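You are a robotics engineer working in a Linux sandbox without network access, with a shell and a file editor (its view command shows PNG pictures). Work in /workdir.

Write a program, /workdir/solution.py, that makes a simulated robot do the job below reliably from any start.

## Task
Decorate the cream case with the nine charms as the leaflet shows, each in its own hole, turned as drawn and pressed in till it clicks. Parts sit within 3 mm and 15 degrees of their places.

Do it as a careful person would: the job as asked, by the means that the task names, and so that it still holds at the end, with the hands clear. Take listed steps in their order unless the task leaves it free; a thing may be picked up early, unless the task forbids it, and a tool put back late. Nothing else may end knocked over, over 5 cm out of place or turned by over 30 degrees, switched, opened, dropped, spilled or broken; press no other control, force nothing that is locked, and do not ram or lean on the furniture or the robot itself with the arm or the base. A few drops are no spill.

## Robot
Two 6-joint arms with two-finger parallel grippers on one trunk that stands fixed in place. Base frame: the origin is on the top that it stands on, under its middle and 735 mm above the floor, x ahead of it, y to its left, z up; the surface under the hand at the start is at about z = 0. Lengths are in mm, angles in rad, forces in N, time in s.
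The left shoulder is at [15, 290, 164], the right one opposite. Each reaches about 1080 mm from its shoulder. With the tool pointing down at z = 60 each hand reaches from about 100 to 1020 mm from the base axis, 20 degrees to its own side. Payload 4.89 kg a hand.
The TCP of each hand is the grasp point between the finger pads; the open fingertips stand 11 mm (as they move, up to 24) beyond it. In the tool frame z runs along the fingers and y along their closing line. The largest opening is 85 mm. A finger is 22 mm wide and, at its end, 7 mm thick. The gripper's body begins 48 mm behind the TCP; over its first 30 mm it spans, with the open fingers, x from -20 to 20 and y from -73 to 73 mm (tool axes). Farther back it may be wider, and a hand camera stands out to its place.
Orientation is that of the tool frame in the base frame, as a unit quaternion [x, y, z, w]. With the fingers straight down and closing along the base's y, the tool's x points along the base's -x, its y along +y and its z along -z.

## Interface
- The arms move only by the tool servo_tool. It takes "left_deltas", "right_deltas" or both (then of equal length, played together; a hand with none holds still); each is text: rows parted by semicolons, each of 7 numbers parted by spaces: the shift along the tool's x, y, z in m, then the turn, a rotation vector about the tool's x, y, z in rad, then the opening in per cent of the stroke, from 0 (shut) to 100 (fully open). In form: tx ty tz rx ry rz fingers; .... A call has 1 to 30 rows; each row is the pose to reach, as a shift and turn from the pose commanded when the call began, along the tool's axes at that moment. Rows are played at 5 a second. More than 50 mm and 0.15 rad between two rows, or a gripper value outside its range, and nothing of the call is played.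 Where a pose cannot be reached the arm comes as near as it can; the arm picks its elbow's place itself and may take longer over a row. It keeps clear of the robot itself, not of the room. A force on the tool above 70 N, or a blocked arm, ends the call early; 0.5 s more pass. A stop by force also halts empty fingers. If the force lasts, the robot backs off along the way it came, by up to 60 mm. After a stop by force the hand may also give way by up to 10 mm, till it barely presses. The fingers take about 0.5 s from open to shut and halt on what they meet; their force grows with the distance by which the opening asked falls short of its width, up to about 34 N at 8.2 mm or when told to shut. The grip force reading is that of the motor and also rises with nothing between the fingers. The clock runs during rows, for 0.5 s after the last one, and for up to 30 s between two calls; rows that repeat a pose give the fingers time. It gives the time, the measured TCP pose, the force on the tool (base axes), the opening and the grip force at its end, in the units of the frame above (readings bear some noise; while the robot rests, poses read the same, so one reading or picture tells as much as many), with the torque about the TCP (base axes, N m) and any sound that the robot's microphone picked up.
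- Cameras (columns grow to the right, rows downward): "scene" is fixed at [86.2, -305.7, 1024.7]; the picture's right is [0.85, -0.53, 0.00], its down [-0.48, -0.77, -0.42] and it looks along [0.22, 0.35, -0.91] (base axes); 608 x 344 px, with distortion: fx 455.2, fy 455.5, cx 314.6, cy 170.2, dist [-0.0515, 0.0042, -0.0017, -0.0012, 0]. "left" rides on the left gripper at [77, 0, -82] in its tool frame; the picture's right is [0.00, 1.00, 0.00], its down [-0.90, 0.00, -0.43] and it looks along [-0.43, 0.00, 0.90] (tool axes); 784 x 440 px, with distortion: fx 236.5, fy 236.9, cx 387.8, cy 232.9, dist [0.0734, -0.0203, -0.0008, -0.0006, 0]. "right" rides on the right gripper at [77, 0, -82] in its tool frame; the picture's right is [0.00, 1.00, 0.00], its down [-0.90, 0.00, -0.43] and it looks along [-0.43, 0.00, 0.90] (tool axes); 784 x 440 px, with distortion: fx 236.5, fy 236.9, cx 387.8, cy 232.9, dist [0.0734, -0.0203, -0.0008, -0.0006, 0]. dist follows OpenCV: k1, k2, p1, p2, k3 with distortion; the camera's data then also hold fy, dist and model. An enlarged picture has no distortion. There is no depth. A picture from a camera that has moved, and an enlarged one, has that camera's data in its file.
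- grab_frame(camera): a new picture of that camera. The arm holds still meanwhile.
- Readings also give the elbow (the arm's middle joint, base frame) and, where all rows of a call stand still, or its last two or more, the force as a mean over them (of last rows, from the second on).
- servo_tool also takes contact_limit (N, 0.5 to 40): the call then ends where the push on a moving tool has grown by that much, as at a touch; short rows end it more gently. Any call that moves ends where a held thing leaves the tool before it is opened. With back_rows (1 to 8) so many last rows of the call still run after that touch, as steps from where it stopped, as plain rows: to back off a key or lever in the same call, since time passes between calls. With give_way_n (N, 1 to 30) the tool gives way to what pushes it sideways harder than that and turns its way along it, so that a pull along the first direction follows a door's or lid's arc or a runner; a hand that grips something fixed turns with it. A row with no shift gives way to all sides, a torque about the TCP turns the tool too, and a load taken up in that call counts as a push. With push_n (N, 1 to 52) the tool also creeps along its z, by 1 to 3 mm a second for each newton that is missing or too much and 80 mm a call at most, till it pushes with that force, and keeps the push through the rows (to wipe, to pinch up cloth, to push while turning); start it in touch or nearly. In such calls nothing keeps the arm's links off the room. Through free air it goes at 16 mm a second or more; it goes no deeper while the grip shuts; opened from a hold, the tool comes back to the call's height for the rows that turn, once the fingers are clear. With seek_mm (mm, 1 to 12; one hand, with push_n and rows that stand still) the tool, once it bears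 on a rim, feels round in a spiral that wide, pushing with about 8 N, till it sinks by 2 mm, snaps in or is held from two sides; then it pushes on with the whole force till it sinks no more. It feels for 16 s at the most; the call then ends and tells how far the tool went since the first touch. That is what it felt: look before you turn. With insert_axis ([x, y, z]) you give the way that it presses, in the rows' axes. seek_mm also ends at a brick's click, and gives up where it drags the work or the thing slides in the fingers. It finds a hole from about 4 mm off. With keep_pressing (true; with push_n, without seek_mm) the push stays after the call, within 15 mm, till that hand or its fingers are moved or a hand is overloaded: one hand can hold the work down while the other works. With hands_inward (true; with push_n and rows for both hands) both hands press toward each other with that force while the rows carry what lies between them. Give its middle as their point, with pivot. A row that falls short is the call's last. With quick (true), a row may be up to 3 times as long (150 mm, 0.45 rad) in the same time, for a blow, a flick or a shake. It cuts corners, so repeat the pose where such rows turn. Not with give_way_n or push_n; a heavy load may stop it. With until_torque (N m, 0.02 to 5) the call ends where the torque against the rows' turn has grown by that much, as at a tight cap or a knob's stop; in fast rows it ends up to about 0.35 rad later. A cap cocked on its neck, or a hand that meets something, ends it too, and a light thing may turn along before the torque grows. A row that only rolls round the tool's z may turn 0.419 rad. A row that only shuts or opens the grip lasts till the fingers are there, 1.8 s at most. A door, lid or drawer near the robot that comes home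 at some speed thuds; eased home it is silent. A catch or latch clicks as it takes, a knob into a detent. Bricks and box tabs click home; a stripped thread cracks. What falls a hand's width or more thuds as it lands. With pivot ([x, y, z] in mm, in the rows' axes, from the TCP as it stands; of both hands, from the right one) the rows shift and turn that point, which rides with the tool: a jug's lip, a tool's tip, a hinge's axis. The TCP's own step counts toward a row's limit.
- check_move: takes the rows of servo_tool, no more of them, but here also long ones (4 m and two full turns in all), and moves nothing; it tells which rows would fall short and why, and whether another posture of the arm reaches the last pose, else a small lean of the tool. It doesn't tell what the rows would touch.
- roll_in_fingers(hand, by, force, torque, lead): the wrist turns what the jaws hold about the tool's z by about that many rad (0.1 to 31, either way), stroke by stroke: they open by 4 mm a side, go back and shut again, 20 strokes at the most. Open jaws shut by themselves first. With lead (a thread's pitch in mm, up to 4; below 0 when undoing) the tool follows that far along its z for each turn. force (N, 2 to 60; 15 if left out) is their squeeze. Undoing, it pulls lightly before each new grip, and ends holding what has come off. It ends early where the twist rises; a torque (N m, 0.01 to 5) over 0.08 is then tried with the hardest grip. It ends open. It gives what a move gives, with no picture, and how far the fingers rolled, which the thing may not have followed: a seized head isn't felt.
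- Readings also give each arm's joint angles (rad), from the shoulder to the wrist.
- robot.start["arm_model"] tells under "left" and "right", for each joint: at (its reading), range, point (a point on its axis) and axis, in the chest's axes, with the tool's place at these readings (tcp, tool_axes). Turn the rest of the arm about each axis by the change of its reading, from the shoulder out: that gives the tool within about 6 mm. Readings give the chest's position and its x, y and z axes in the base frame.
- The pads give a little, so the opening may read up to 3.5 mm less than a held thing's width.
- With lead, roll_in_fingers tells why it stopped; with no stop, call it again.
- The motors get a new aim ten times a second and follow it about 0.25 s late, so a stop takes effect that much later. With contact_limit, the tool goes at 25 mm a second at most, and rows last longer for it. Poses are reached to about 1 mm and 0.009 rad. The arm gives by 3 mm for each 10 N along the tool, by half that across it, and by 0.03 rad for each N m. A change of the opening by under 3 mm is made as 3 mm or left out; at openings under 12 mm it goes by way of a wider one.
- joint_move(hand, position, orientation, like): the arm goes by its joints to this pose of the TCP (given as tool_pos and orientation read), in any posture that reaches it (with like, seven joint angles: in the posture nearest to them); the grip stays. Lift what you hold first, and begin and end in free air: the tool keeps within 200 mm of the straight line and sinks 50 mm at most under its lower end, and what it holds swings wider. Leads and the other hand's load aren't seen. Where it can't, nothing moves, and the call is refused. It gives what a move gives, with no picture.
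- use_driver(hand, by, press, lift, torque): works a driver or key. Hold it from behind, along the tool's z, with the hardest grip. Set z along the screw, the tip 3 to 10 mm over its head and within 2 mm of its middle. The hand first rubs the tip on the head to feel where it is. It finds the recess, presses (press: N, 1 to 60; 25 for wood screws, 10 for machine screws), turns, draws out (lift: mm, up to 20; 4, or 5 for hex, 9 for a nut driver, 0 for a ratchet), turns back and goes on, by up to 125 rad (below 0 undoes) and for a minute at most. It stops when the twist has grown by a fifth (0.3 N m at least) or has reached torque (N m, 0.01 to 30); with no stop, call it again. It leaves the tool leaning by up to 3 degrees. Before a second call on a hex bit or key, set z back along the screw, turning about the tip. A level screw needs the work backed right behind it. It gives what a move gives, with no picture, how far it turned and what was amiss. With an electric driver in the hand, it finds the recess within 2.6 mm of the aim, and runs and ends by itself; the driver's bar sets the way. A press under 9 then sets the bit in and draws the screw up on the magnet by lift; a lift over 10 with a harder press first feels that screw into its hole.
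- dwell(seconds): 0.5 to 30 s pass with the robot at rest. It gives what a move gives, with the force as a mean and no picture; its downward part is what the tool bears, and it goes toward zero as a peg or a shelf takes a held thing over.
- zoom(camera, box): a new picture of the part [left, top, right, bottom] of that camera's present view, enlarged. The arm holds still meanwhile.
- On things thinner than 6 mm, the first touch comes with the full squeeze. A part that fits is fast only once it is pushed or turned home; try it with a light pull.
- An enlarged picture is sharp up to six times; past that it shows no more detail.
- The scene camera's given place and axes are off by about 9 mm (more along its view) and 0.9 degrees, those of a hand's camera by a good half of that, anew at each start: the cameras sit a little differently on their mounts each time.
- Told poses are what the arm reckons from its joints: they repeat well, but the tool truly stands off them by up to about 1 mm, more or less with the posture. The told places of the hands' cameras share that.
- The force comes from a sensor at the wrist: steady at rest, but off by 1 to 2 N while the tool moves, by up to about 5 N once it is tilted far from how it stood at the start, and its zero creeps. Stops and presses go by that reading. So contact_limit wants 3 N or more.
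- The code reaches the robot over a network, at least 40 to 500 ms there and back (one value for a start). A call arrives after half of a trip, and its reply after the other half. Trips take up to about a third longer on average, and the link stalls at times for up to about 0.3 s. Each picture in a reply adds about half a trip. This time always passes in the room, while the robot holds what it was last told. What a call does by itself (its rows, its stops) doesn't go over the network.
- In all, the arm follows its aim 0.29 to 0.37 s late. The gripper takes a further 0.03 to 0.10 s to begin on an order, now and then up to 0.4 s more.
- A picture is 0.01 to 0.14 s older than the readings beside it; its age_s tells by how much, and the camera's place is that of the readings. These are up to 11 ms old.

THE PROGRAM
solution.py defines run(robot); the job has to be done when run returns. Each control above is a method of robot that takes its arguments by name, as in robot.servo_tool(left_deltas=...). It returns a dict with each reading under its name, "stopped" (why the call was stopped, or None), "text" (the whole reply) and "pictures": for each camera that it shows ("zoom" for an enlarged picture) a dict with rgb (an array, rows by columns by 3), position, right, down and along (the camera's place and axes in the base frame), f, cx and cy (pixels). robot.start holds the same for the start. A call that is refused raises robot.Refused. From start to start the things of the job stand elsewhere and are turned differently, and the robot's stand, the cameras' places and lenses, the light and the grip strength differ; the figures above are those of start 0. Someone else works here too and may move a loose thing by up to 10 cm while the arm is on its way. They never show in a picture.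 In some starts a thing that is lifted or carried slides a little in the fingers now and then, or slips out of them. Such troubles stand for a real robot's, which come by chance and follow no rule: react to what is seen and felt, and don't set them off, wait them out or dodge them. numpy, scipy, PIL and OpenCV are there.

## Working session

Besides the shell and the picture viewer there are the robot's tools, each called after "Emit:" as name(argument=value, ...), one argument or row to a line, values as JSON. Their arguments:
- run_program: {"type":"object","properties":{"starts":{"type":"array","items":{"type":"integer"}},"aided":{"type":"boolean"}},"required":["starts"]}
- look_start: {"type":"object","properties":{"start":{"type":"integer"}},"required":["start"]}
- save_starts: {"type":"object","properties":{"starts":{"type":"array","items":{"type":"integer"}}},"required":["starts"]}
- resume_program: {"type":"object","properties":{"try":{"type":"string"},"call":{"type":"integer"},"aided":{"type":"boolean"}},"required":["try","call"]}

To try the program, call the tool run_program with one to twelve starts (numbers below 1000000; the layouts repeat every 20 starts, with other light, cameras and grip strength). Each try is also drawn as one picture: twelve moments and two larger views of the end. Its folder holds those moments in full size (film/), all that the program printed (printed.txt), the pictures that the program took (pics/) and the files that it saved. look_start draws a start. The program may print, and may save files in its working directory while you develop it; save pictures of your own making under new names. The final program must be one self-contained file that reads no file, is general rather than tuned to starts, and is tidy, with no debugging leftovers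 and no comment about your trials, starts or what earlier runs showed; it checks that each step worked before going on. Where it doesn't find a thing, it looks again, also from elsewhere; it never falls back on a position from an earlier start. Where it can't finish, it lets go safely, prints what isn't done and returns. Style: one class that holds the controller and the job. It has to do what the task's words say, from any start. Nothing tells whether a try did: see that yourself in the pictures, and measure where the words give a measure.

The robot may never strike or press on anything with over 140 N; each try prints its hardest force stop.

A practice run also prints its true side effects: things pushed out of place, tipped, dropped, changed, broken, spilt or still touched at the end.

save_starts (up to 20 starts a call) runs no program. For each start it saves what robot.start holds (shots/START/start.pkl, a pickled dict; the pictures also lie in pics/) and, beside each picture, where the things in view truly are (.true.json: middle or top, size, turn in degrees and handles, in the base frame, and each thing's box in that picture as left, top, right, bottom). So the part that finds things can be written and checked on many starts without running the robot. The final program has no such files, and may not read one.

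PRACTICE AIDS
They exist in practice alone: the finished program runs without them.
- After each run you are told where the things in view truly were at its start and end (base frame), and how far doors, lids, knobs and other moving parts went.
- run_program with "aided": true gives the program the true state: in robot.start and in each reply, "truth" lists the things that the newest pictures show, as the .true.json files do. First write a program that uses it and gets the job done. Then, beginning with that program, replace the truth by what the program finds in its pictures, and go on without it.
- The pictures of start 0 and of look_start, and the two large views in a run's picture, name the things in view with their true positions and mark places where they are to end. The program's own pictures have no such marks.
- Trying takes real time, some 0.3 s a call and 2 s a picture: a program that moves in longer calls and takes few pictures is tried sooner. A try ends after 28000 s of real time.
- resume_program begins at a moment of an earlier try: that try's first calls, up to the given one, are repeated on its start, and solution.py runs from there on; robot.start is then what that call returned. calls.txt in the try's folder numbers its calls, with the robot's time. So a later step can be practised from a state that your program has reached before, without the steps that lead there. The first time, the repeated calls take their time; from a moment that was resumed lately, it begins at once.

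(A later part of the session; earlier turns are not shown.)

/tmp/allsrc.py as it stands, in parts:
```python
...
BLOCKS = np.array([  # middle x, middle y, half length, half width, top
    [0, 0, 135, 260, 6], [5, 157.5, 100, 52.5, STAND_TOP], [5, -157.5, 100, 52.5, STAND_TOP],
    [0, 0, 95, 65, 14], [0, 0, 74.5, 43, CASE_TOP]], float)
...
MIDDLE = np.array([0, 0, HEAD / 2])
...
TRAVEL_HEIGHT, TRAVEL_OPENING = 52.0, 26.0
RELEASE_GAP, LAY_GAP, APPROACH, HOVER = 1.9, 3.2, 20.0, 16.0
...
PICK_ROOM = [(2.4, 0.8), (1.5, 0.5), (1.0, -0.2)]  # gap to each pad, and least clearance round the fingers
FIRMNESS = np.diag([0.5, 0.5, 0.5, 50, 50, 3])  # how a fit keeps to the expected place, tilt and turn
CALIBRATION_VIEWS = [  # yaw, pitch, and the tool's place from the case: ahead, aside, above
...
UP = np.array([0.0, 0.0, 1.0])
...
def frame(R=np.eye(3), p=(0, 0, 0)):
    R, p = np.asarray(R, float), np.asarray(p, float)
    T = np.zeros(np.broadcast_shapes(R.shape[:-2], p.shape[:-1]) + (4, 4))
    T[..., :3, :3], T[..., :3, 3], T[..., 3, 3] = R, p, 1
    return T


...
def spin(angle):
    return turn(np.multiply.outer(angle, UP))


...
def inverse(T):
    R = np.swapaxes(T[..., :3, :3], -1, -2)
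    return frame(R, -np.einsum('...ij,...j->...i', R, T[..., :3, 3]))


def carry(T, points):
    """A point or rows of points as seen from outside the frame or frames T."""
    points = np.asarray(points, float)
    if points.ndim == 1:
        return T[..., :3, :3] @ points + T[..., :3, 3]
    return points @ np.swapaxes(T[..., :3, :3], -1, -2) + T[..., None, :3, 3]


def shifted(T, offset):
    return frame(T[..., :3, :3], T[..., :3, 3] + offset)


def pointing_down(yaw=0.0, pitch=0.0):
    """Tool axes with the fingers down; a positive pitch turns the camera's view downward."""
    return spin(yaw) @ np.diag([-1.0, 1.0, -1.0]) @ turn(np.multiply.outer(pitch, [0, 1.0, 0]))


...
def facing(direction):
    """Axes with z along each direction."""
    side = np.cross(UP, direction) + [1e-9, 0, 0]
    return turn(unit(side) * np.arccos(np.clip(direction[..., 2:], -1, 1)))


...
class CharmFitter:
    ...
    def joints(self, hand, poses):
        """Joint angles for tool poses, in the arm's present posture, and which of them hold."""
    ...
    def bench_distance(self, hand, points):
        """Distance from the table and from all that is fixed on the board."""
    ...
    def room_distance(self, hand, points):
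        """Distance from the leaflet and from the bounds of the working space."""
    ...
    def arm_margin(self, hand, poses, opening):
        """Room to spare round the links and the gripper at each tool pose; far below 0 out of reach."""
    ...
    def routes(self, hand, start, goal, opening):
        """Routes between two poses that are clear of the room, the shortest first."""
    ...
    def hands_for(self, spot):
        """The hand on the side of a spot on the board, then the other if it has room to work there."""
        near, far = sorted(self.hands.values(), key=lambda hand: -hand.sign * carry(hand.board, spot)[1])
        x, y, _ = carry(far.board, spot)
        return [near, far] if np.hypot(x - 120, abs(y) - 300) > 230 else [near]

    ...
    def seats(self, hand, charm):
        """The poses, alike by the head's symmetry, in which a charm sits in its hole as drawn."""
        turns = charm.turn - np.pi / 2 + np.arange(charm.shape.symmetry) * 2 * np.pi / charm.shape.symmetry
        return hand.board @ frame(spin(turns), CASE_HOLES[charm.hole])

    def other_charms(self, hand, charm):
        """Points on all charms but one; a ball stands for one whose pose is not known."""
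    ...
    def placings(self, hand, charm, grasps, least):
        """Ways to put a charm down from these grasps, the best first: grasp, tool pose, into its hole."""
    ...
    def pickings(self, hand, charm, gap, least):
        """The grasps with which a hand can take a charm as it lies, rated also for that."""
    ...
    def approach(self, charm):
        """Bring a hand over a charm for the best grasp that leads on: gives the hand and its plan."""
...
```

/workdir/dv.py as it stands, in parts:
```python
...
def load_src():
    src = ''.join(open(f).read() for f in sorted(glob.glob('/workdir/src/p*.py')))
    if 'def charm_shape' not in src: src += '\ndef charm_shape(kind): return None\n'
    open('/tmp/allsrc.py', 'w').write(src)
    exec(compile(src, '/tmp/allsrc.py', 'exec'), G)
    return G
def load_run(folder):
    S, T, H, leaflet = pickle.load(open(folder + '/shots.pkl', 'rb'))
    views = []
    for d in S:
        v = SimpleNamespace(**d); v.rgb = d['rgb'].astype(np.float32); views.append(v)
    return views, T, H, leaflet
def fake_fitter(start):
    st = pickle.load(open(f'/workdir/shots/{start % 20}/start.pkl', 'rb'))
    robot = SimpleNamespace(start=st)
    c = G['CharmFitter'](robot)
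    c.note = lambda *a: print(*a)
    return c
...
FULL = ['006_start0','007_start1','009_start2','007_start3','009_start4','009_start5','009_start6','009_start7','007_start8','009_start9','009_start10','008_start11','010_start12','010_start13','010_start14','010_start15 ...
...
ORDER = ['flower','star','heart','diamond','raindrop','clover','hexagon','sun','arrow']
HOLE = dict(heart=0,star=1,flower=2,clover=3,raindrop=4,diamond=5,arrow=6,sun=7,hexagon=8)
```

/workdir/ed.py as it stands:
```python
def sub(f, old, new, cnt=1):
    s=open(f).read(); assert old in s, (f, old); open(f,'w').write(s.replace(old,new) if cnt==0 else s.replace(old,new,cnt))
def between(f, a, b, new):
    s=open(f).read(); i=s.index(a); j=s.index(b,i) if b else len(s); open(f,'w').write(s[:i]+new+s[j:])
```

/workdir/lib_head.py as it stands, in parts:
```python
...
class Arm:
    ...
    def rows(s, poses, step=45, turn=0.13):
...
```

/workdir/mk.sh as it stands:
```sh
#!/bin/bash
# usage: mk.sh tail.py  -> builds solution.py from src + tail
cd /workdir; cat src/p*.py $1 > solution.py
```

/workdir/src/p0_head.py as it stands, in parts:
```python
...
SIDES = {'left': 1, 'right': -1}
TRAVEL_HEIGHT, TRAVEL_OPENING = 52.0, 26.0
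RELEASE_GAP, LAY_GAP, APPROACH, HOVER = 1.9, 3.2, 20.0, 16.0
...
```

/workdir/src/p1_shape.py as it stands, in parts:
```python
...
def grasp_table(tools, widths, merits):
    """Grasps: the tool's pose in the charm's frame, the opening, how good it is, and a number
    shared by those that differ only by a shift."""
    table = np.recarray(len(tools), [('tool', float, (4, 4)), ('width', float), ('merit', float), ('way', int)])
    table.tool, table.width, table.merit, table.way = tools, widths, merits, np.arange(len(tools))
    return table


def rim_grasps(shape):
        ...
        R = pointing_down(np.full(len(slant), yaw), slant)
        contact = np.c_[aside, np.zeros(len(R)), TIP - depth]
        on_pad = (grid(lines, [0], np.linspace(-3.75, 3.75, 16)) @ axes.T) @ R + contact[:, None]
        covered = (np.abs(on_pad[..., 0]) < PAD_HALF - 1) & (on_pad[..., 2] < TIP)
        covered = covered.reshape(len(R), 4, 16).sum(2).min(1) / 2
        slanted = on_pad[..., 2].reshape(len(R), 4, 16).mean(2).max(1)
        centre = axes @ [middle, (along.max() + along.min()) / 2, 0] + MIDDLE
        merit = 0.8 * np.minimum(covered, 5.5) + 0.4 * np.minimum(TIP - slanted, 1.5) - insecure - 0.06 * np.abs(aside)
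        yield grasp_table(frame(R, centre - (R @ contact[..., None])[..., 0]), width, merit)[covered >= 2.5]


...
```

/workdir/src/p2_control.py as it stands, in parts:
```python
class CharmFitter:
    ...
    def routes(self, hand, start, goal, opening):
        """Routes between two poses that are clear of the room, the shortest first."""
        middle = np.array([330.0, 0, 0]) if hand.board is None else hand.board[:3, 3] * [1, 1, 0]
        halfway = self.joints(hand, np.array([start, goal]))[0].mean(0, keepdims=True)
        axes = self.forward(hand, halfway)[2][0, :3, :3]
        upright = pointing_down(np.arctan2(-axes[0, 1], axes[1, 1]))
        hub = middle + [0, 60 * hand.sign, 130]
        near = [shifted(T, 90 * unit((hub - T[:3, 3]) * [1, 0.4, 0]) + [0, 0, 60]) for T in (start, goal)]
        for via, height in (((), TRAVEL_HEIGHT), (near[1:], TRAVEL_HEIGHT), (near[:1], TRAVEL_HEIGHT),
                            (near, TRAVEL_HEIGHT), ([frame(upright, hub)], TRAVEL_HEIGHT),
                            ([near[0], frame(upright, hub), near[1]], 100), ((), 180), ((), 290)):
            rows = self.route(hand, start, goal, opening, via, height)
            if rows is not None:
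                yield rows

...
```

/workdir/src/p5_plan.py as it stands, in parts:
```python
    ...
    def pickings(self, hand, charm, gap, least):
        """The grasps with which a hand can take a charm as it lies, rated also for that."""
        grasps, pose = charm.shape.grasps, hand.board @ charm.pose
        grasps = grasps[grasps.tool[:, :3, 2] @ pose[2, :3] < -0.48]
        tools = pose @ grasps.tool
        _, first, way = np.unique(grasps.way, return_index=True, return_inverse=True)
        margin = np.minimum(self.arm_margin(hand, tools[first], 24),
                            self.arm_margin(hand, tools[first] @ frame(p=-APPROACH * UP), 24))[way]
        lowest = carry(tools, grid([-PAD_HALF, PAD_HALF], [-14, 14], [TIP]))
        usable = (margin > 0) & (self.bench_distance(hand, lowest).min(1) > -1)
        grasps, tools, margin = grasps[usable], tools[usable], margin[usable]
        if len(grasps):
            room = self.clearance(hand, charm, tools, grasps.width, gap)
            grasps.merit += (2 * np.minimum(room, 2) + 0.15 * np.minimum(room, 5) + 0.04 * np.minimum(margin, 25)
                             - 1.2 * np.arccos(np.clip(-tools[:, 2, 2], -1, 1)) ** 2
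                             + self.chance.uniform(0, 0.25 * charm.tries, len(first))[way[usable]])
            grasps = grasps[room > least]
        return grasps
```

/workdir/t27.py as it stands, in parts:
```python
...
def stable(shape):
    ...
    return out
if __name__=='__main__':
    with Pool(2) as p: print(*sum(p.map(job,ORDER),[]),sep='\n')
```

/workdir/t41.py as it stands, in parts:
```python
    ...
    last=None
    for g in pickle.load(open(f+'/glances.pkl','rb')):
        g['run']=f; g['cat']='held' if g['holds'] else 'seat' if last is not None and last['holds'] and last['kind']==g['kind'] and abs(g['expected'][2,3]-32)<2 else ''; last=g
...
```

```bash
cd /workdir; export OMP_NUM_THREADS=1 OPENBLAS_NUM_THREADS=1; cat > e.py <<'E'
from ed import *
sub('src/p1_shape.py',"""        yield grasp_table(frame(R, centre""","""        merit += 2 * np.minimum(merit - 0.5, 0)
        yield grasp_table(frame(R, centre""")
E
PYTHONPATH=. python e.py; ./mk.sh dev_job.py; python t27.py | cut -c1-130
```

```text
flower tilt 0 dir 90 p 1%: HOLE w16 g5.0 r6.5 ty0 | HOLE w16 g5.0 r6.5 ty0 | HOLE w16 g5.0 r6.5 ty0
flower tilt 32 dir 150 p 29%: HOLE w18 g3.0 r4.5 ty0 | HOLE w18 g3.0 r4.5 ty0 | HOLE w18 g3.0 r4.5 ty0
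flower tilt 90 dir 90 p 43%: st50 w8 g4.8 r9.0 ty0 | st50 w8 g4.8 r9.0 ty0 | st50 w8 g4.8 r9.0 ty0
flower tilt 179 dir 64 p 27%: st100 w16 g1.6 r1.6 ty0 | st100 w16 g1.6 r1.6 ty0 | st100 w18 g0.6 r2.0 ty0
star tilt 0 dir 90 p 1%: HOLE w17 g5.0 r6.5 ty0 | HOLE w17 g5.0 r6.5 ty0 | HOLE w17 g5.0 r6.5 ty0
star tilt 32 dir 144 p 28%: HOLE w18 g2.4 r4.3 ty2 | HOLE w18 g2.4 r4.3 ty2 | HOLE w18 g2.4 r4.3 ty2
star tilt 26 dir 105 p 1%: HOLE w17 g3.6 r1.8 ty7 | HOLE w17 g3.6 r1.8 ty7 | HOLE w17 g3.6 r1.8 ty7
star tilt 90 dir 72 p 44%: st40 w18 g2.9 r5.0 ty2 | st40 w18 g2.9 r5.0 ty2 | st40 w18 g2.9 r5.0 ty2
star tilt 180 dir 22 p 27%: st100 w18 g1.2 r2.0 ty0 | st100 w18 g2.1 r2.2 ty0 | st100 w18 g2.1 r2.1 ty0
heart tilt 33 dir 179 p 15%: HOLE w18 g0.9 r1.9 ty0 | HOLE w18 g0.9 r1.9 ty0 | HOLE w18 g0.9 r1.9 ty0
heart tilt 25 dir 132 p 1%: HOLE w17 g3.1 r2.5 ty9 | HOLE w17 g3.1 r2.5 ty9 | HOLE w17 g3.1 r2.5 ty9
heart tilt 45 dir 48 p 11%: HOLE w17 g-0.8 r1.2 ty20 | HOLE w17 g0.6 r1.5 ty13 | HOLE w17 g0.6 r1.5 ty13
heart tilt 32 dir 75 p 1%: HOLE w16 g2.0 r1.7 ty8 | HOLE w16 g2.0 r1.7 ty8 | HOLE w16 g2.0 r1.7 ty8
heart tilt 90 dir 48 p 28%: st50 w8 g4.8 r9.0 ty0 | st50 w8 g4.8 r9.0 ty0 | st50 w8 g4.8 r9.0 ty0
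heart tilt 90 dir 180 p 18%: st50 w18 g2.6 r2.8 ty0 | st50 w18 g2.6 r2.8 ty0 | st50 w18 g2.6 r2.8 ty0
heart tilt 90 dir 109 p 1%: st20 w17 g3.2 r4.6 ty1 | st20 w17 g3.2 r4.6 ty1 | st30 w17 g3.2 r5.3 ty1
heart tilt 180 dir 73 p 25%: st90 w17 g0.6 r2.0 ty0 | st90 w17 g0.6 r2.0 ty0 | st100 w17 g1.8 r1.5 ty0
diamond tilt 0 dir 90 p 1%: HOLE w12 g5.0 r6.5 ty0 | HOLE w12 g5.0 r6.5 ty0 | HOLE w12 g5.0 r6.5 ty0
diamond tilt 36 dir 134 p 25%: HOLE w12 g4.5 r2.6 ty6 | HOLE w12 g4.5 r2.6 ty6 | HOLE w12 g4.5 r2.6 ty6
diamond tilt 90 dir 54 p 51%: st51 w8 g3.7 r8.8 ty0 | st51 w8 g3.7 r8.8 ty0 | st51 w8 g3.7 r8.8 ty0
diamond tilt 179 dir 54 p 23%: st100 w20 g2.1 r2.0 ty0 | st100 w15 g2.1 r1.9 ty0 | st100 w15 g2.1 r1.9 ty0
raindrop tilt 0 dir 1 p 1%: HOLE w19 g3.4 r6.5 ty0 | HOLE w19 g3.4 r6.5 ty0 | HOLE w19 g3.4 r6.5 ty0
raindrop tilt 31 dir 15 p 6%: HOLE w14 g2.4 r2.4 ty3 | HOLE w14 g2.4 r2.4 ty3 | HOLE w14 g2.4 r2.4 ty3
raindrop tilt 36 dir 91 p 4%: HOLE w19 g3.0 r3.9 ty1 | HOLE w19 g3.0 r3.9 ty1 | HOLE w19 g3.0 r3.9 ty1
raindrop tilt 40 dir 117 p 14%: HOLE w18 g0.8 r1.6 ty4 | HOLE w18 g0.8 r1.6 ty4 | HOLE w18 g0.8 r1.6 ty4
raindrop tilt 31 dir 45 p 2%: HOLE w14 g1.0 r2.3 ty17 | HOLE w15 g1.8 r3.0 ty8 | HOLE w15 g1.8 r3.0 ty8
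raindrop tilt 90 dir 116 p 35%: st50 w8 g4.4 r9.0 ty0 | st50 w8 g4.4 r9.0 ty0 | st50 w8 g4.4 r9.0 ty0
raindrop tilt 90 dir 5 p 6%: st40 w14 g4.4 r2.3 ty5 | st40 w14 g4.4 r2.3 ty5 | st40 w14 g4.4 r2.3 ty5
raindrop tilt 90 dir 47 p 4%: st50 w8 g4.6 r6.4 ty0 | st50 w8 g4.6 r6.4 ty0 | st50 w8 g4.6 r6.4 ty0
raindrop tilt 90 dir 27 p 2%: st50 w8 g4.6 r9.0 ty0 | st50 w8 g4.6 r9.0 ty0 | st50 w8 g4.6 r9.0 ty0
raindrop tilt 180 dir 179 p 25%: st100 w14 g3.2 r1.6 ty0 | st100 w15 g1.5 r1.5 ty0 | st100 w14 g3.2 r1.6 ty0
clover tilt 0 dir 90 p 1%: HOLE w16 g5.0 r6.5 ty0 | HOLE w16 g5.0 r6.5 ty0 | HOLE w16 g5.0 r6.5 ty0
clover tilt 33 dir 179 p 24%: HOLE w16 g4.7 r3.3 ty0 | HOLE w16 g3.2 r2.8 ty0 | HOLE w16 g4.7 r3.3 ty0
clover tilt 28 dir 45 p 4%: HOLE w18 g2.7 r2.7 ty7 | HOLE w18 g2.7 r2.7 ty7 | HOLE w18 g2.7 r2.7 ty7
clover tilt 90 dir 0 p 42%: st50 w8 g4.8 r9.0 ty0 | st50 w8 g4.8 r9.0 ty0 | st50 w8 g4.8 r9.0 ty0
clover tilt 179 dir 40 p 28%: st100 w18 g1.1 r1.6 ty0 | st100 w18 g1.1 r1.6 ty0 | st100 w18 g1.1 r1.6 ty0
hexagon tilt 0 dir 90 p 1%: HOLE w15 g5.0 r6.5 ty0 | HOLE w15 g5.0 r6.5 ty0 | HOLE w15 g5.0 r6.5 ty0
hexagon tilt 34 dir 150 p 28%: HOLE w18 g2.9 r5.2 ty0 | HOLE w18 g2.9 r5.2 ty0 | HOLE w18 g2.9 r5.2 ty0
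hexagon tilt 90 dir 30 p 45%: st50 w8 g4.7 r9.0 ty0 | st50 w8 g4.7 r9.0 ty0 | st50 w8 g4.7 r9.0 ty0
hexagon tilt 179 dir 0 p 26%: st100 w15 g2.6 r1.7 ty0 | st100 w18 g1.6 r2.0 ty1 | st100 w15 g2.6 r1.7 ty0
sun tilt 0 dir 90 p 1%: HOLE w17 g4.8 r6.5 ty0 | HOLE w17 g4.8 r6.5 ty0 | HOLE w17 g4.8 r6.5 ty0
sun tilt 30 dir 165 p 30%: HOLE w17 g4.5 r4.7 ty0 | HOLE w17 g3.1 r2.6 ty0 | HOLE w17 g4.5 r4.7 ty0
sun tilt 90 dir 15 p 41%: st50 w17 g4.5 r3.5 ty0 | st50 w17 g4.5 r3.5 ty0 | st20 w17 g4.7 r2.7 ty0
sun tilt 179 dir 53 p 28%: st100 w18 g2.1 r2.0 ty0 | st100 w18 g2.1 r2.0 ty0 | st100 w18 g2.1 r2.1 ty0
arrow tilt 0 dir 90 p 1%: HOLE w18 g5.0 r6.5 ty0 | HOLE w18 g5.0 r6.5 ty0 | HOLE w18 g5.0 r6.5 ty0
arrow tilt 37 dir 135 p 13%: HOLE w16 g3.1 r6.9 ty3 | HOLE w16 g3.1 r6.9 ty3 | HOLE w16 g3.1 r6.9 ty3
arrow tilt 34 dir 64 p 10%: HOLE w18 g2.2 r2.6 ty14 | HOLE w18 g2.2 r2.6 ty14 | HOLE w18 g2.2 r2.6 ty14
arrow tilt 32 dir 0 p 4%: HOLE w18 g1.7 r7.0 ty0 | HOLE w18 g1.7 r7.0 ty0 | HOLE w18 g1.7 r7.0 ty0
arrow tilt 90 dir 135 p 22%: st40 w16 g4.8 r3.7 ty5 | st40 w16 g4.8 r3.7 ty5 | st40 w16 g4.8 r3.7 ty5
arrow tilt 90 dir 63 p 16%: st50 w8 g3.7 r9.0 ty0 | st20 w18 g2.1 r3.3 ty7 | st20 w18 g2.1 r2.1 ty7
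arrow tilt 90 dir 0 p 7%: st30 w18 g3.2 r2.6 ty0 | st30 w18 g3.2 r2.6 ty0 | st30 w18 g3.2 r2.6 ty0
arrow tilt 180 dir 44 p 26%: st100 w16 g2.6 r1.9 ty0 | st100 w16 g2.6 r2.0 ty0 | st100 w16 g2.6 r2.0 ty0
```

Emit:
run_program(
  starts=[26,27,28,29,30,31],
  aided=true,
)

```text
start 26: the program ran to its end; ended at 761 s after 488 calls; force stops 0; side effects: none; picture: runs/030_start26/film.png
truly, at the start (base frame, mm): red heart charm middle [351.0, -229.0, 12.0], turned 106.0 degrees; yellow star charm middle [222.0, 112.0, 12.0], turned -32.0 degrees; pink flower charm middle [239.0, -193.0, 15.0], turned 88.0 degrees; green clover charm middle [209.0, 190.0, 12.0], turned 86.0 degrees; blue raindrop charm middle [284.0, -263.0, 6.0], turned 71.0 degrees; purple diamond charm middle [456.0, 235.0, 12.0], turned 6.0 degrees; black arrow charm middle [271.0, -225.0, 12.0], turned -101.0 degrees; orange sun charm middle [228.0, 255.0, 12.0], turned 21.0 degrees; teal hexagon charm middle [336.0, 251.0, 12.0], turned 83.0 degrees; charm case leaflet middle [617.0, 127.0, 133.0], turned -85.0 degrees; charm stand middle [345.0, -152.0, 12.0], turned -90.0 degrees; cream charm case middle [340.0, 5.0, 25.0], turned -90.0 degrees; steel case form middle [340.0, 5.0, 17.0], turned -90.0 degrees; charm case board middle [340.0, 5.0, 3.0], turned -90.0 degrees; charm stand middle [345.0, 163.0, 12.0], turned -90.0 degrees
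truly, at the end (base frame, mm): red heart charm middle [373.0, 27.0, 34.0], turned -89.0 degrees; yellow star charm middle [372.0, -17.0, 34.0], turned 55.0 degrees; pink flower charm middle [354.0, 5.0, 34.0], turned 155.0 degrees; green clover charm middle [335.0, 27.0, 34.0], turned -89.0 degrees; blue raindrop charm middle [336.0, -17.0, 34.0], turned -90.0 degrees; purple diamond charm middle [316.0, 5.0, 34.0], turned 90.0 degrees; black arrow charm middle [298.0, 27.0, 34.0], turned -89.0 degrees; orange sun charm middle [297.0, -17.0, 34.0], turned 121.0 degrees; teal hexagon charm middle [280.0, 5.0, 34.0], turned 94.0 degrees; charm stand middle [345.0, -152.0, 12.0], turned -90.0 degrees; charm stand middle [345.0, 163.0, 12.0], turned -90.0 degrees; charm case leaflet middle [617.0, 127.0, 133.0], turned -85.0 degrees

start 27: the program ran to its end; ended at 967 s after 724 calls; force stops 0; side effects: none; picture: runs/030_start27/film.png
truly, at the start (base frame, mm): red heart charm middle [407.0, -98.0, 12.0], turned 24.0 degrees; yellow star charm middle [170.0, 263.0, 12.0], turned -89.0 degrees; pink flower charm middle [182.0, 207.0, 12.0], turned -48.0 degrees; green clover charm middle [147.0, 55.0, 6.0], turned -78.0 degrees; blue raindrop charm middle [280.0, -230.0, 6.0], turned 153.0 degrees; purple diamond charm middle [191.0, 143.0, 12.0], turned 176.0 degrees; black arrow charm middle [231.0, -219.0, 6.0], turned -89.0 degrees; orange sun charm middle [274.0, 280.0, 12.0], turned 33.0 degrees; teal hexagon charm middle [145.0, 4.0, 6.0], turned 56.0 degrees; charm case leaflet middle [573.0, 33.0, 133.0], turned -92.0 degrees; charm stand middle [295.0, 213.0, 12.0], turned -90.0 degrees; cream charm case middle [290.0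, 55.0, 25.0], turned -90.0 degrees; steel case form middle [290.0, 55.0, 17.0], turned -90.0 degrees; charm case board middle [290.0, 55.0, 3.0], turned -90.0 degrees
truly, at the end (base frame, mm): red heart charm middle [323.0, 77.0, 34.0], turned -90.0 degrees; yellow star charm middle [324.0, 32.0, 34.0], turned -162.0 degrees; pink flower charm middle [304.0, 55.0, 34.0], turned 92.0 degrees; green clover charm middle [285.0, 77.0, 34.0], turned 91.0 degrees; blue raindrop charm middle [286.0, 33.0, 34.0], turned -89.0 degrees; purple diamond charm middle [266.0, 55.0, 34.0], turned 88.0 degrees; black arrow charm middle [248.0, 77.0, 34.0], turned -90.0 degrees; orange sun charm middle [247.0, 33.0, 34.0], turned -149.0 degrees; teal hexagon charm middle [230.0, 55.0, 34.0], turned -150.0 degrees; charm stand middle [295.0, 212.0, 12.0], turned -90.0 degrees; charm stand middle [295.0, -103.0, 12.0], turned -90.0 degrees

start 28: the program ran to its end; ended at 882 s after 648 calls; force stops 0; side effects: none; picture: runs/030_start28/film.png
truly, at the start (base frame, mm): red heart charm middle [303.0, -266.0, 6.0], turned -21.0 degrees; pink flower charm middle [181.0, -222.0, 12.0], turned -115.0 degrees; green clover charm middle [392.0, 239.0, 12.0], turned 95.0 degrees; blue raindrop charm middle [237.0, -233.0, 12.0], turned -31.0 degrees; purple diamond charm middle [350.0, 235.0, 12.0], turned -116.0 degrees; black arrow charm middle [335.0, -215.0, 12.0], turned 2.0 degrees; orange sun charm middle [264.0, 233.0, 12.0], turned -116.0 degrees; teal hexagon charm middle [184.0, 118.0, 14.0], turned -95.0 degrees; charm case leaflet middle [571.0, -61.0, 133.0], turned -88.0 degrees; cream charm case middle [290.0, 5.0, 25.0], turned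 -90.0 degrees; steel case form middle [290.0, 5.0, 17.0], turned -90.0 degrees; charm case board middle [290.0, 5.0, 3.0], turned -90.0 degrees; charm stand middle [295.0, -152.0, 12.0], turned -90.0 degrees; charm stand middle [295.0, 163.0, 12.0], turned -90.0 degrees
truly, at the end (base frame, mm): red heart charm middle [323.0, 27.0, 34.0], turned -92.0 degrees; yellow star charm middle [323.0, -16.0, 34.0], turned -17.0 degrees; pink flower charm middle [304.0, 5.0, 34.0], turned 150.0 degrees; green clover charm middle [285.0, 27.0, 34.0], turned 1.0 degrees; blue raindrop charm middle [286.0, -17.0, 34.0], turned -82.0 degrees; purple diamond charm middle [266.0, 5.0, 34.0], turned -89.0 degrees; black arrow charm middle [248.0, 27.0, 34.0], turned -91.0 degrees; orange sun charm middle [247.0, -17.0, 34.0], turned 60.0 degrees; teal hexagon charm middle [230.0, 5.0, 34.0], turned 32.0 degrees; charm stand middle [295.0, -152.0, 12.0], turned -90.0 degrees; charm stand middle [295.0, 163.0, 12.0], turned -90.0 degrees

start 29: the program ran to its end; ended at 768 s after 628 calls; force stops 0; side effects: none; picture: runs/030_start29/film.png
truly, at the start (base frame, mm): red heart charm middle [217.0, -286.0, 6.0], turned -133.0 degrees; yellow star charm middle [130.0, 126.0, 12.0], turned 161.0 degrees; pink flower charm middle [107.0, -202.0, 12.0], turned 179.0 degrees; green clover charm middle [91.0, 27.0, 8.0], turned -62.0 degrees; blue raindrop charm middle [177.0, -273.0, 6.0], turned 134.0 degrees; purple diamond charm middle [327.0, 273.0, 6.0], turned 135.0 degrees; black arrow charm middle [333.0, -91.0, 12.0], turned 36.0 degrees; orange sun charm middle [223.0, 229.0, 12.0], turned 62.0 degrees; teal hexagon charm middle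 [109.0, 197.0, 12.0], turned 1.0 degrees; charm case leaflet middle [526.0, -74.0, 133.0], turned -82.0 degrees; cream charm case middle [240.0, 5.0, 25.0], turned -90.0 degrees; steel case form middle [240.0, 5.0, 17.0], turned -90.0 degrees; charm case board middle [240.0, 5.0, 3.0], turned -90.0 degrees
truly, at the end (base frame, mm): red heart charm middle [274.0, 27.0, 34.0], turned -90.0 degrees; yellow star charm middle [274.0, -17.0, 34.0], turned -91.0 degrees; pink flower charm middle [254.0, 5.0, 34.0], turned -150.0 degrees; green clover charm middle [236.0, 27.0, 34.0], turned 90.0 degrees; blue raindrop charm middle [236.0, -17.0, 34.0], turned -91.0 degrees; purple diamond charm middle [216.0, 5.0, 34.0], turned -90.0 degrees; black arrow charm middle [198.0, 27.0, 34.0], turned -89.0 degrees; orange sun charm middle [197.0, -17.0, 34.0], turned 88.0 degrees; teal hexagon charm middle [180.0, 5.0, 34.0], turned 150.0 degrees; charm stand middle [245.0, -152.0, 12.0], turned -90.0 degrees; charm stand middle [245.0, 163.0, 12.0], turned -90.0 degrees; charm case leaflet middle [526.0, -74.0, 133.0], turned -82.0 degrees

start 30: the program ran to its end; ended at 689 s after 546 calls; force stops 0; side effects: none; picture: runs/030_start30/film.png
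truly, at the start (base frame, mm): red heart charm middle [373.0, -119.0, 12.0], turned -174.0 degrees; yellow star charm middle [69.0, -78.0, 6.0], turned -84.0 degrees; pink flower charm middle [121.0, 81.0, 12.0], turned 174.0 degrees; green clover charm middle [130.0, 146.0, 12.0], turned 86.0 degrees; blue raindrop charm middle [390.0, -213.0, 9.0], turned 93.0 degrees; purple diamond charm middle [367.0, 190.0, 12.0], turned 177.0 degrees; black arrow charm middle [324.0, -267.0, 12.0], turned 155.0 degrees; orange sun charm middle [106.0, -170.0, 12.0], turned 30.0 degrees; teal hexagon charm middle [280.0, 197.0, 12.0], turned 161.0 degrees; charm case leaflet middle [507.0, -109.0, 133.0], turned -90.0 degrees; charm stand middle [245.0, -202.0, 12.0], turned -90.0 degrees; cream charm case middle [240.0, -45.0, 25.0], turned -90.0 degrees; charm stand middle [245.0, 113.0, 12.0], turned -90.0 degrees; steel case form middle [240.0, -45.0, 17.0], turned -90.0 degrees; charm case board middle [240.0, -45.0, 3.0], turned -90.0 degrees
truly, at the end (base frame, mm): red heart charm middle [273.0, -23.0, 34.0], turned -90.0 degrees; yellow star charm middle [273.0, -68.0, 34.0], turned -162.0 degrees; pink flower charm middle [254.0, -45.0, 34.0], turned -32.0 degrees; green clover charm middle [235.0, -23.0, 34.0], turned 1.0 degrees; blue raindrop charm middle [236.0, -67.0, 34.0], turned -91.0 degrees; purple diamond charm middle [216.0, -45.0, 34.0], turned -87.0 degrees; black arrow charm middle [198.0, -23.0, 34.0], turned -90.0 degrees; orange sun charm middle [197.0, -67.0, 34.0], turned 91.0 degrees; teal hexagon charm middle [180.0, -45.0, 34.0], turned 150.0 degrees; charm stand middle [245.0, 112.0, 12.0], turned -90.0 degrees; charm stand middle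 [245.0, -203.0, 12.0], turned -90.0 degrees; charm case leaflet middle [507.0, -109.0, 133.0], turned -90.0 degrees

start 31: the program ran to its end; ended at 638 s after 495 calls; force stops 0; side effects: none; picture: runs/030_start31/film.png
truly, at the start (base frame, mm): red heart charm middle [462.0, -51.0, 12.0], turned 172.0 degrees; yellow star charm middle [391.0, 277.0, 6.0], turned 29.0 degrees; pink flower charm middle [234.0, -120.0, 14.0], turned -147.0 degrees; green clover charm middle [462.0, 253.0, 12.0], turned -108.0 degrees; blue raindrop charm middle [372.0, -250.0, 12.0], turned 74.0 degrees; purple diamond charm middle [216.0, 120.0, 12.0], turned -17.0 degrees; black arrow charm middle [339.0, -282.0, 6.0], turned 85.0 degrees; orange sun charm middle [279.0, 227.0, 12.0], turned 37.0 degrees; teal hexagon charm middle [236.0, 197.0, 12.0], turned 123.0 degrees; charm case leaflet middle [620.0, 123.0, 133.0], turned -93.0 degrees; charm stand middle [345.0, 163.0, 12.0], turned -90.0 degrees; cream charm case middle [340.0, 5.0, 25.0], turned -90.0 degrees; steel case form middle [340.0, 5.0, 17.0], turned -90.0 degrees; charm case board middle [340.0, 5.0, 3.0], turned -90.0 degrees; charm stand middle [345.0, -152.0, 12.0], turned -90.0 degrees
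truly, at the end (base frame, mm): red heart charm middle [373.0, 27.0, 34.0], turned -90.0 degrees; yellow star charm middle [372.0, -17.0, 34.0], turned 54.0 degrees; pink flower charm middle [354.0, 5.0, 34.0], turned 33.0 degrees; green clover charm middle [335.0, 27.0, 34.0], turned -1.0 degrees; blue raindrop charm middle [336.0, -17.0, 34.0], turned -91.0 degrees; purple diamond charm middle [316.0, 5.0, 34.0], turned -90.0 degrees; black arrow charm middle [298.0, 27.0, 34.0], turned -90.0 degrees; orange sun charm middle [297.0, -17.0, 34.0], turned -120.0 degrees; teal hexagon charm middle [280.0, 5.0, 34.0], turned -89.0 degrees; charm stand middle [345.0, -152.0, 12.0], turned -90.0 degrees; charm stand middle [345.0, 163.0, 12.0], turned -90.0 degrees; charm case leaflet middle [620.0, 123.0, 133.0], turned -93.0 degrees
```

```bash
cd /workdir; python lg.py runs/030_* | cut -c1-330; grep -c NOSNAP runs/030_*/log.txt | tr '\n' ' '; awk '/ATTEMPT raindrop/,/RESULT raindrop True/' runs/030_start28/log.txt | cut -c1-170 | tail -12
```

```text
== runs/030_start26
196 heart 0: [198 False {} to go [ 3.1 0.2 -0.5] F [ 0.1 -0.3 -0.8] op 26.0] t29 r HOLE w15.6 g1.1 l19 s20 r1.0 => True
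278 raindrop 0: t1 r HOLE w14.5 g2.6 l1 s0 r1.7 SLID(1.8,3) => True
435 arrow 0: t4 r HOLE w17.8 g5.0 l4 s0 r4.7 SLID(1.6,5) => True
All nine charms are pressed in.
END he1 st1 fl5 cl1 ra0 di0 ar1 su1 he4 done 9 tries 10 cpu 54
== runs/030_start27
96 flower 0: t1 l HOLE w16.3 g3.6 l10 s10 r2.5 [119 False {} to go [ 84.7 -99.5 -9.3] F [0.2 0.8 0. ] op 0.0 row 6 (left hand): the held thing left the tool] => False it slipped out of the fingers
193 star 0: t0 l HOLE w18.3 g2.5 l20 s20 r6.0 MISS [224 False {} to go [-0.7 -1. 4.1] F [-0.2 -1.3 1.3] op 18.0] SLID(2.9,26) [227 False {} to go [-0.4 0.3 -0.6] F [ 0.1 -3. 2.3] op 0.0 row 7 (left hand): the held thing left the tool] => False it slipped out of the fingers
310 star 3: t29 l HOLE w18.3 g2.4 l29 s0 r4.3 [333 False {} to go [ -32.8 -172.9 -8.3] F [ 0.2 -1.6 1.6] op 0.0 row 7 (left hand): the held thing left the tool] => False it slipped out of the fingers
467 diamond 0: t2 l HOLE w12.0 g5.0 l2 s0 r3.1 SLID(1.5,6) SEEK => True
547 clover 0: t31 l HOLE w15.6 g1.6 l1 s30 r1.7 SLID(2.2,2) SEEK => True
All nine charms are pressed in.
END he0 st0 fl2 cl1 ra1 di-2 ar0 su1 he0 done 9 tries 15 cpu 74
== runs/030_start28
127 star 0: t29 => False no grasp of it is in reach
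136 star 1: t29 => False no grasp of it is in reach
145 star 2: t28 => False no grasp of it is in reach
154 star 3: t28 => False no grasp of it is in reach
163 star 4: t29 => False no grasp of it is in reach
172 star 5: t29 => False no grasp of it is in reach
221 star 6: t29 => False no grasp of it is in reach
230 star 7: t29 => False no grasp of it is in reach
239 star 8: t31 => False no grasp of it is in reach
248 star 9: t29 => False no grasp of it is in reach
257 star 10: t31 => False no grasp of it is in reach
266 star 11: t28 => False no grasp of it is in reach
275 star 12: t29 r HOLE w18.3 g1.2 l11 s40 r3.8 gap1.0 => True
394 clover 0: t1 l HOLE w15.6 g5.0 l1 s0 r5.6 GNONE => False it has moved
411 clover 1: NOTFOUND S S t30 l HOLE w15.6 g2.2 l10 s20 r3.7 => True
All nine charms are pressed in.
END he-2 st1 fl0 cl1 ra8 di1 ar-1 su0 he2 done 9 tries 23 cpu 124
== runs/030_start29
428 sun 0: t1 l HOLE w17.4 g4.0 l10 s10 r5.5 [451 False {} to go [ -19. -163.8 -9.6] F [ 0.5 0.6 -0.3] op 0.0 row 10 (left hand): the held thing left the tool] => False it slipped out of the fingers
All nine charms are pressed in.
END he0 st-1 fl0 cl0 ra-1 di0 ar1 su-2 he0 done 9 tries 14 cpu 66
== runs/030_start30
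446 sun 0: t0 => False no grasp of it is in reach
All nine charms are pressed in.
END he0 st0 fl-2 cl1 ra-1 di3 ar0 su1 he0 done 9 tries 13 cpu 65
== runs/030_start31
194 heart 0: [196 False {} to go [ 3.7 1.6 -0.8] F [ 0.6 0.1 -0.5] op 25.8] t29 r HOLE w17.9 g1.1 l1 s30 r1.9 SEEK => True
440 arrow 0: t2 r HOLE w17.8 g5.0 l2 s0 r5.7 SLID(1.6,4) SEEK => True
All nine charms are pressed in.
END he0 st0 fl3 cl-1 ra-1 di0 ar0 su0 he1 done 9 tries 10 cpu 53
runs/030_start26/log.txt:0 runs/030_start27/log.txt:0 runs/030_start28/log.txt:0 runs/030_start29/log.txt:0 runs/030_start30/log.txt:0 runs/030_start31/log.txt:0 [367 497s]  approach right HOLE gap 2.4 w 18.6 grip 3.0 lean 0 slant 0 room 4.8
[370 500s]   glance free shift [-0.3  0.1 -0.2] turn 0.3 err [-0.9  0.  -0.3] tilt 0.3 yaw -0.0
[375 508s]   took 18.8
[378 511s]   glance held shift [ 0.1 -0.1  0.1] turn 0.6 err [ 0.3  0.2 -1. ] tilt -2.1 yaw 0.4
[381 516s]    play False {'pressing': True, 'contact_limit': 8} to go [-0.4  0.8 -4.1] F [-0.1  0.7  0.4] op 18.8  row 5 (right hand): CONTACT
[382 529s]   SEEK  
[383 530s]   enter True [ 1.3  1.5 -0.2] [-2.5 -1.2  1. ]
[386 533s]   glance free shift [-0.4 -0.4 -0.3] turn 6.8 err [-0.6  0.3 -0.8] tilt 0.1 yaw -1.3
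[390 539s]    play False {'contact_limit': 5} to go [-0.  -0.7 -1.3] F [ 0.3 -0.8  0.3] op 0.0  row 6 (right hand): CONTACT
[394 544s]   glance free shift [ 0.  -0.4  0. ] turn 6.9 err [ 0.3 -0.1 -0.1] tilt 0.1 yaw -1.2
[394 544s]   press 0.6 7 -> 0.4 7
[394 544s] RESULT raindrop True 
```

```bash
cd /workdir; export OMP_NUM_THREADS=1 OPENBLAS_NUM_THREADS=1; awk '/ATTEMPT star 0/,/ATTEMPT star 2/' runs/030_start28/log.txt | cut -c1-200; awk '/ATTEMPT star 12/,/RESULT star True/' runs/030_start28/log.txt | cut -c1-200; sed -n '127,146p' runs/030_start28/calls.txt | cut -c1-80; cat t36.py; python t36.py runs/030_start28 120 300 | cut -c1-300 | head; grep -A3 "ATTEMPT sun 0" runs/030_start30/log.txt | cut -c1-200;  grep -A3 "ATTEMPT hexagon 0" runs/025_start16/log.txt | cut -c1-200
```

```text
[127 150s] ATTEMPT star 0
[136 161s]  examine star [-150. -146.    7.] True tilt 29 err [-0.1 -0.3 -0.2] tilt -1.3 yaw -0.0
[136 161s] RESULT star False no grasp of it is in reach
[136 161s] ATTEMPT star 1
[145 174s]  examine star [-145. -146.    7.] True tilt 29 err [-0.  -0.1 -0.3] tilt -0.8 yaw -0.5
[145 174s] RESULT star False no grasp of it is in reach
[145 174s] ATTEMPT star 2
[275 366s] ATTEMPT star 12
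[284 380s]  examine star [-145. -146.    7.] True tilt 29 err [-0.1 -0.2 -0.2] tilt -1.1 yaw -0.4
[288 392s]  approach right HOLE gap 1.0 w 18.3 grip 1.2 lean 11 slant 40 room 3.8
[290 394s]   glance free shift [-0.4 -0.  -0.2] turn 1.5 err [-0.5 -0.3  0.1] tilt 0.1 yaw 0.5
[295 400s]   took 18.8
[299 409s]   glance held shift [-0.2 -0.1 -0.1] turn 1.5 err [0.5 0.  0.1] tilt 0.0 yaw -1.0
[303 416s]   enter True [ 0.6 -0.1  1.4] [ 3.3  1.3 -2.8]
[306 418s]   glance free shift [-1.   0.  -0.6] turn 0.8 err [ 0.5 -0.5  0. ] tilt 0.4 yaw 0.7
[310 426s]    play False {'contact_limit': 5} to go [-0.4  0.5 -1.2] F [ 0.1 -0.1  0.2] op 0.0  row 6 (right hand): CONTACT
[314 431s]   glance free shift [-0.1 -0.1 -0.1] turn 0.8 err [ 0.2 -0.4 -0. ] tilt 0.7 yaw 0.4
[314 431s]   press 1.2 1 -> 0.2 0
[314 431s] RESULT star True 
127 150.7 s zoom
128 151.5 s check_move
129 153.5 s servo_tool
130 153.7 s zoom
131 154.1 s check_move
132 156.9 s servo_tool
133 157.1 s zoom
134 157.5 s check_move
135 161.1 s servo_tool
136 161.3 s zoom
137 166.3 s check_move
138 167.9 s servo_tool
139 168.2 s zoom
140 168.5 s check_move
141 170.8 s servo_tool
142 171.0 s zoom
143 171.3 s check_move
144 173.6 s servo_tool
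145 173.8 s zoom
146 179.1 s check_move
from dv import *
globals().update(load_src())
np.set_printoptions(suppress=True,precision=2,linewidth=170)
C=pickle.load(open(sys.argv[1]+'/checks.pkl','rb')); c=fake_fitter(11); last=None
for e in C:
    if int(sys.argv[2])<=e['n']<=int(sys.argv[3]):
        h=c.hands[e['side']]
        print(e['n'],e['side'],'start',e['start'][:3,3].round(),'q',c.joints(h,e['start'][None])[0][0],'goal',e['rows'][-1][:3,3].round(),len(e['rows']),'other',e['other'][:3,3].round(),e['text'][:260])
[446 565s] ATTEMPT sun 0
[457 579s]  examine sun [-136. -126.    7.] True tilt 0 err [ 0.1  0.1 -0.5] tilt 0.4 yaw -0.0
[457 579s] RESULT sun False no grasp of it is in reach
[457 579s] ATTEMPT sun 1
[381 480s] ATTEMPT hexagon 0
[392 495s]  examine hexagon [-122.   44.   13.] True tilt 1 err [-1.   0.2 -0.8] tilt 0.6 yaw -0.1
[394 501s] RESULT hexagon False no grasp of it is in reach
[394 501s] ATTEMPT hexagon 1
```

```bash
cd /workdir; export OMP_NUM_THREADS=1 OPENBLAS_NUM_THREADS=1; cat > t46.py <<'E'
from dv import *
globals().update(load_src())
np.set_printoptions(suppress=True,precision=2,linewidth=170)
run,n=sys.argv[1],int(sys.argv[2]); st=int(run.split('start')[1])
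Gl=pickle.load(open(run+'/glances.pkl','rb')); e=[g for g in Gl if g['n']>=n][0]; c=fake_fitter(st); k=e['kind']; print(k,e['n'])
c.leaflet=pickle.load(open('runs/'+FULL[st%20]+'/shots.pkl','rb'))[3]
for h in c.hands.values(): h.board=e['board']
for k2 in ORDER:
    o=c.charms[k2]; o.hole=HOLE[k2]; o.pose=inverse(h.board)@c.seats(h,o)[0] if ORDER.index(k2)<ORDER.index(k) else None
ch=c.charms[k]; ch.pose=inverse(e['board'])@e['expected']; ch.spots=[carry(ch.pose,MIDDLE)]; print(carry(e['expected'],MIDDLE), e['expected'][:3,2])
for gap,least in PICK_ROOM[:1]:
    for h in c.hands_for(ch.spots[0]):
        h.commanded=frame(pointing_down(),carry(h.board,[-50,100*h.sign,90]))
        g=c.pickings(h,ch,gap,least); print(h.side,len(g),len(np.unique(g.way)))
        for grasp,target,final in islice(c.placings(h,ch,g,0.8),14):
            tool=h.board@ch.pose@grasp.tool; above,over=tool@frame(p=-APPROACH*UP),shifted(target,HOVER*UP)
            on=next(c.routes(h,shifted(tool,APPROACH*UP),over,grasp.width),None); to=next(c.routes(h,h.commanded,above,TRAVEL_OPENING),None)
            P=np.array([tool,above,shifted(tool,20*UP),shifted(above,20*UP),shifted(above,40*UP)])
            print(grasp.way,final,f'{grasp.merit:.1f}',tool[:3,2],'onward',on is not None,'to',to is not None,c.arm_margin(h,P,26),c.joints(h,P[:1])[0][0])
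E
python t46.py runs/030_start28 289
```

```text
star 290
[ 144.57 -140.52    7.42] [-0.48 -0.07  0.88]
right 692 56
880 True 7.1 [ 0.15  0.02 -0.99] onward True to False [ 34.28   2.9    4.5  -21.93 -42.09] [ 0.93 -0.19  2.73  2.65  1.68 -2.37]
236 True 7.1 [ 0.15  0.02 -0.99] onward True to False [ 34.24   2.86   4.46 -21.97 -42.13] [ 0.93 -0.19  2.73  2.65  1.68  0.77]
236 True 7.1 [ 0.15  0.02 -0.99] onward True to False [ 34.24   2.86   4.46 -21.97 -42.13] [ 0.93 -0.19  2.73  2.65  1.68  0.77]
880 True 7.1 [ 0.15  0.02 -0.99] onward True to False [ 34.28   2.9    4.5  -21.93 -42.09] [ 0.93 -0.19  2.73  2.65  1.68 -2.37]
880 True 7.1 [ 0.15  0.02 -0.99] onward True to False [ 34.28   2.9    4.5  -21.93 -42.09] [ 0.93 -0.19  2.73  2.65  1.68 -2.37]
236 True 7.1 [ 0.15  0.02 -0.99] onward True to False [ 34.24   2.86   4.46 -21.97 -42.13] [ 0.93 -0.19  2.73  2.65  1.68  0.77]
237 True 7.7 [-0.02 -0.01 -1.  ] onward True to False [ 35.65  13.77  13.45  -4.77 -20.06] [ 0.81 -0.2   2.67  2.45  1.56  0.66]
879 True 7.7 [-0.02 -0.01 -1.  ] onward True to False [ 35.69  13.81  13.49  -4.73 -20.02] [ 0.81 -0.2   2.67  2.45  1.56 -2.48]
237 True 7.7 [-0.02 -0.01 -1.  ] onward True to False [ 35.65  13.77  13.45  -4.77 -20.06] [ 0.81 -0.2   2.67  2.45  1.56  0.66]
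879 True 7.7 [-0.02 -0.01 -1.  ] onward True to False [ 35.69  13.81  13.49  -4.73 -20.02] [ 0.81 -0.2   2.67  2.45  1.56 -2.48]
237 True 7.7 [-0.02 -0.01 -1.  ] onward True to False [ 35.65  13.77  13.45  -4.77 -20.06] [ 0.81 -0.2   2.67  2.45  1.56  0.66]
879 True 7.7 [-0.02 -0.01 -1.  ] onward True to False [ 35.69  13.81  13.49  -4.73 -20.02] [ 0.81 -0.2   2.67  2.45  1.56 -2.48]
124 True 6.4 [ 0.18 -0.07 -0.98] onward True to False [ 48.01  20.73  20.05  -3.25 -23.35] [ 0.99 -0.14  2.67  2.57  1.76 -2.55]
776 True 6.4 [ 0.18 -0.07 -0.98] onward True to False [ 47.96  20.69  20.    -3.29 -23.4 ] [ 0.99 -0.14  2.67  2.57  1.76  0.59]
```

```bash
cd /workdir; export OMP_NUM_THREADS=1 OPENBLAS_NUM_THREADS=1; cat > t47.py <<'E'
# Monte-Carlo: random stable poses near the robot / anywhere -> does approach() find a plan (model only)?
from t27 import *
import sys
ST={k:stable(c.charms[k].shape) for k in ORDER}
def top(p):
    z=0
    for x,y,hx,hy,t in BLOCKS:
        if abs(p[0]-x)<hx and abs(p[1]-y)<hy: z=max(z,t)
    return z
c.in_reach=lambda *a: True
c.park=lambda h: None
def play(hand,rows,*a,**k): hand.commanded=hand.measured=rows[-1]; return True
c.play=play
def one(seed):
    r=np.random.default_rng(seed); k=ORDER[r.integers(9)]; ch=c.charms[k]
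    bx,by=r.choice([240,290,340]),r.choice([-45,5,55])
    for h in c.hands.values(): h.board=frame(np.eye(3),[bx,by,0])
    h=c.hands['right']; c.leaflet=frame(np.eye(3),[bx+190,by-50,0])
    for k2 in ORDER:
        o=c.charms[k2]; o.hole=HOLE[k2]; o.spots=[]; o.pose=inverse(h.board)@c.seats(h,o)[0] if ORDER.index(k2)<ORDER.index(k) else None
    while True:
        w=np.array([n for u,n in ST[k]],float); u=ST[k][r.choice(len(w),p=w/w.sum())][0]*[r.choice([-1,1]),1,1]
        R=spin(r.uniform(0,7))@facing(u).T; p=r.uniform([-175,-300],[-90,300]) if seed%4 else r.uniform([-175,-320],[160,320])
        ch.pose=frame(R,[*p,top(p)-(ch.shape.points@R.T)[:,2].min()]); P=carry(h.board@ch.pose,ch.shape.points)
        oth=c.other_charms(h,ch); m=P.mean(0)
        if np.hypot(m[0]-15,abs(m[1])-290)<110 or (m[0]<62 and abs(m[1])<62): continue
        if c.bench_distance(h,P).min()>-0.1 and c.room_distance(h,P).min()>0 and (not len(oth) or cKDTree(oth).query(P)[0].min()>1.5): break
    ch.spots=[carry(ch.pose,MIDDLE)]; res='NONE'; t0=time.time()
    for h in c.hands.values(): h.commanded=h.measured=frame(pointing_down(),carry(h.board,[-20,100*h.sign,90])); h.opening=26; h.legs=[]
    for ch.tries in range(3):
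        try: h,q=c.approach(ch); res=f'{q.gap}/{ch.tries}'; break
        except Trouble: pass
    return res,k,np.degrees(np.arccos(u[2])),ch.spots[0],carry(h.board,ch.spots[0]),seed,time.time()-t0
if __name__=='__main__':
    with Pool(2) as p: R=p.map(one,range(int(sys.argv[1])),4)
    import collections; print(collections.Counter(r[0] for r in R), 'max t',max(r[6] for r in R))
    print(*[f'{r[5]}:{r[1][:2]}{round(r[2])}({r[4][0]:.0f},{r[4][1]:.0f})' for r in R if r[0]=='NONE'])
E
time timeout 570 python t47.py 240
```

```text
Counter({'2.4/0': 233, 'NONE': 6, '1.5/0': 1}) max t 11.819515943527222
73:su30(132,-225) 85:he34(107,-160) 92:ra90(129,280) 94:fl90(89,-89) 113:he33(106,353) 168:di36(205,175)
real	0m47.881s
user	1m28.562s
sys	0m0.478s
```

```bash
cd /workdir; export OMP_NUM_THREADS=1 OPENBLAS_NUM_THREADS=1; cat > e.py <<'E'
from ed import *
sub('src/p2_control.py',"""                            ([near[0], frame(upright, hub), near[1]], 100), ((), 180), ((), 290)):""",
"""                            ([near[0], frame(upright, hub), near[1]], 100), (near, LOW_HEIGHT), ((), 180), ((), 290)):""")
sub('src/p0_head.py',"TRAVEL_HEIGHT, TRAVEL_OPENING = 52.0, 26.0","TRAVEL_HEIGHT, LOW_HEIGHT, TRAVEL_OPENING = 52.0, 22.0, 26.0")
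sub('src/p5_plan.py',"""        margin = np.minimum(self.arm_margin(hand, tools[first], 24),
                            self.arm_margin(hand, tools[first] @ frame(p=-APPROACH * UP), 24))[way]
""","""        above = tools[first] @ frame(p=-APPROACH * UP)
        margin = np.min([self.arm_margin(hand, each, TRAVEL_OPENING)
                         for each in (tools[first], above, shifted(above, 12 * UP))], 0)[way]
""")
E
PYTHONPATH=. python e.py; python t46.py runs/030_start28 289 | cut -c1-120 | head -8; time timeout 570 python t47.py 600
```

```text
star 290
[ 144.57 -140.52    7.42] [-0.48 -0.07  0.88]
right 574 52
237 True 7.2 [-0.02 -0.01 -1.  ] onward True to True [ 35.65  13.77  13.45  -4.77 -20.06] [ 0.81 -0.2   2.67  2.45  1.56
879 True 7.2 [-0.02 -0.01 -1.  ] onward True to True [ 35.69  13.81  13.49  -4.73 -20.02] [ 0.81 -0.2   2.67  2.45  1.56
237 True 7.2 [-0.02 -0.01 -1.  ] onward True to True [ 35.65  13.77  13.45  -4.77 -20.06] [ 0.81 -0.2   2.67  2.45  1.56
879 True 7.2 [-0.02 -0.01 -1.  ] onward True to True [ 35.69  13.81  13.49  -4.73 -20.02] [ 0.81 -0.2   2.67  2.45  1.56
237 True 7.2 [-0.02 -0.01 -1.  ] onward True to True [ 35.65  13.77  13.45  -4.77 -20.06] [ 0.81 -0.2   2.67  2.45  1.56
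Counter({'2.4/0': 587, 'NONE': 7, '1.5/0': 4, '1.0/0': 2}) max t 12.260854721069336
92:ra90(129,280) 94:fl90(89,-89) 113:he33(106,353) 168:di36(205,175) 523:he90(120,-123) 546:he90(221,354) 594:cl90(64,-22)
real	1m35.471s
user	3m3.341s
sys	0m0.665s
```

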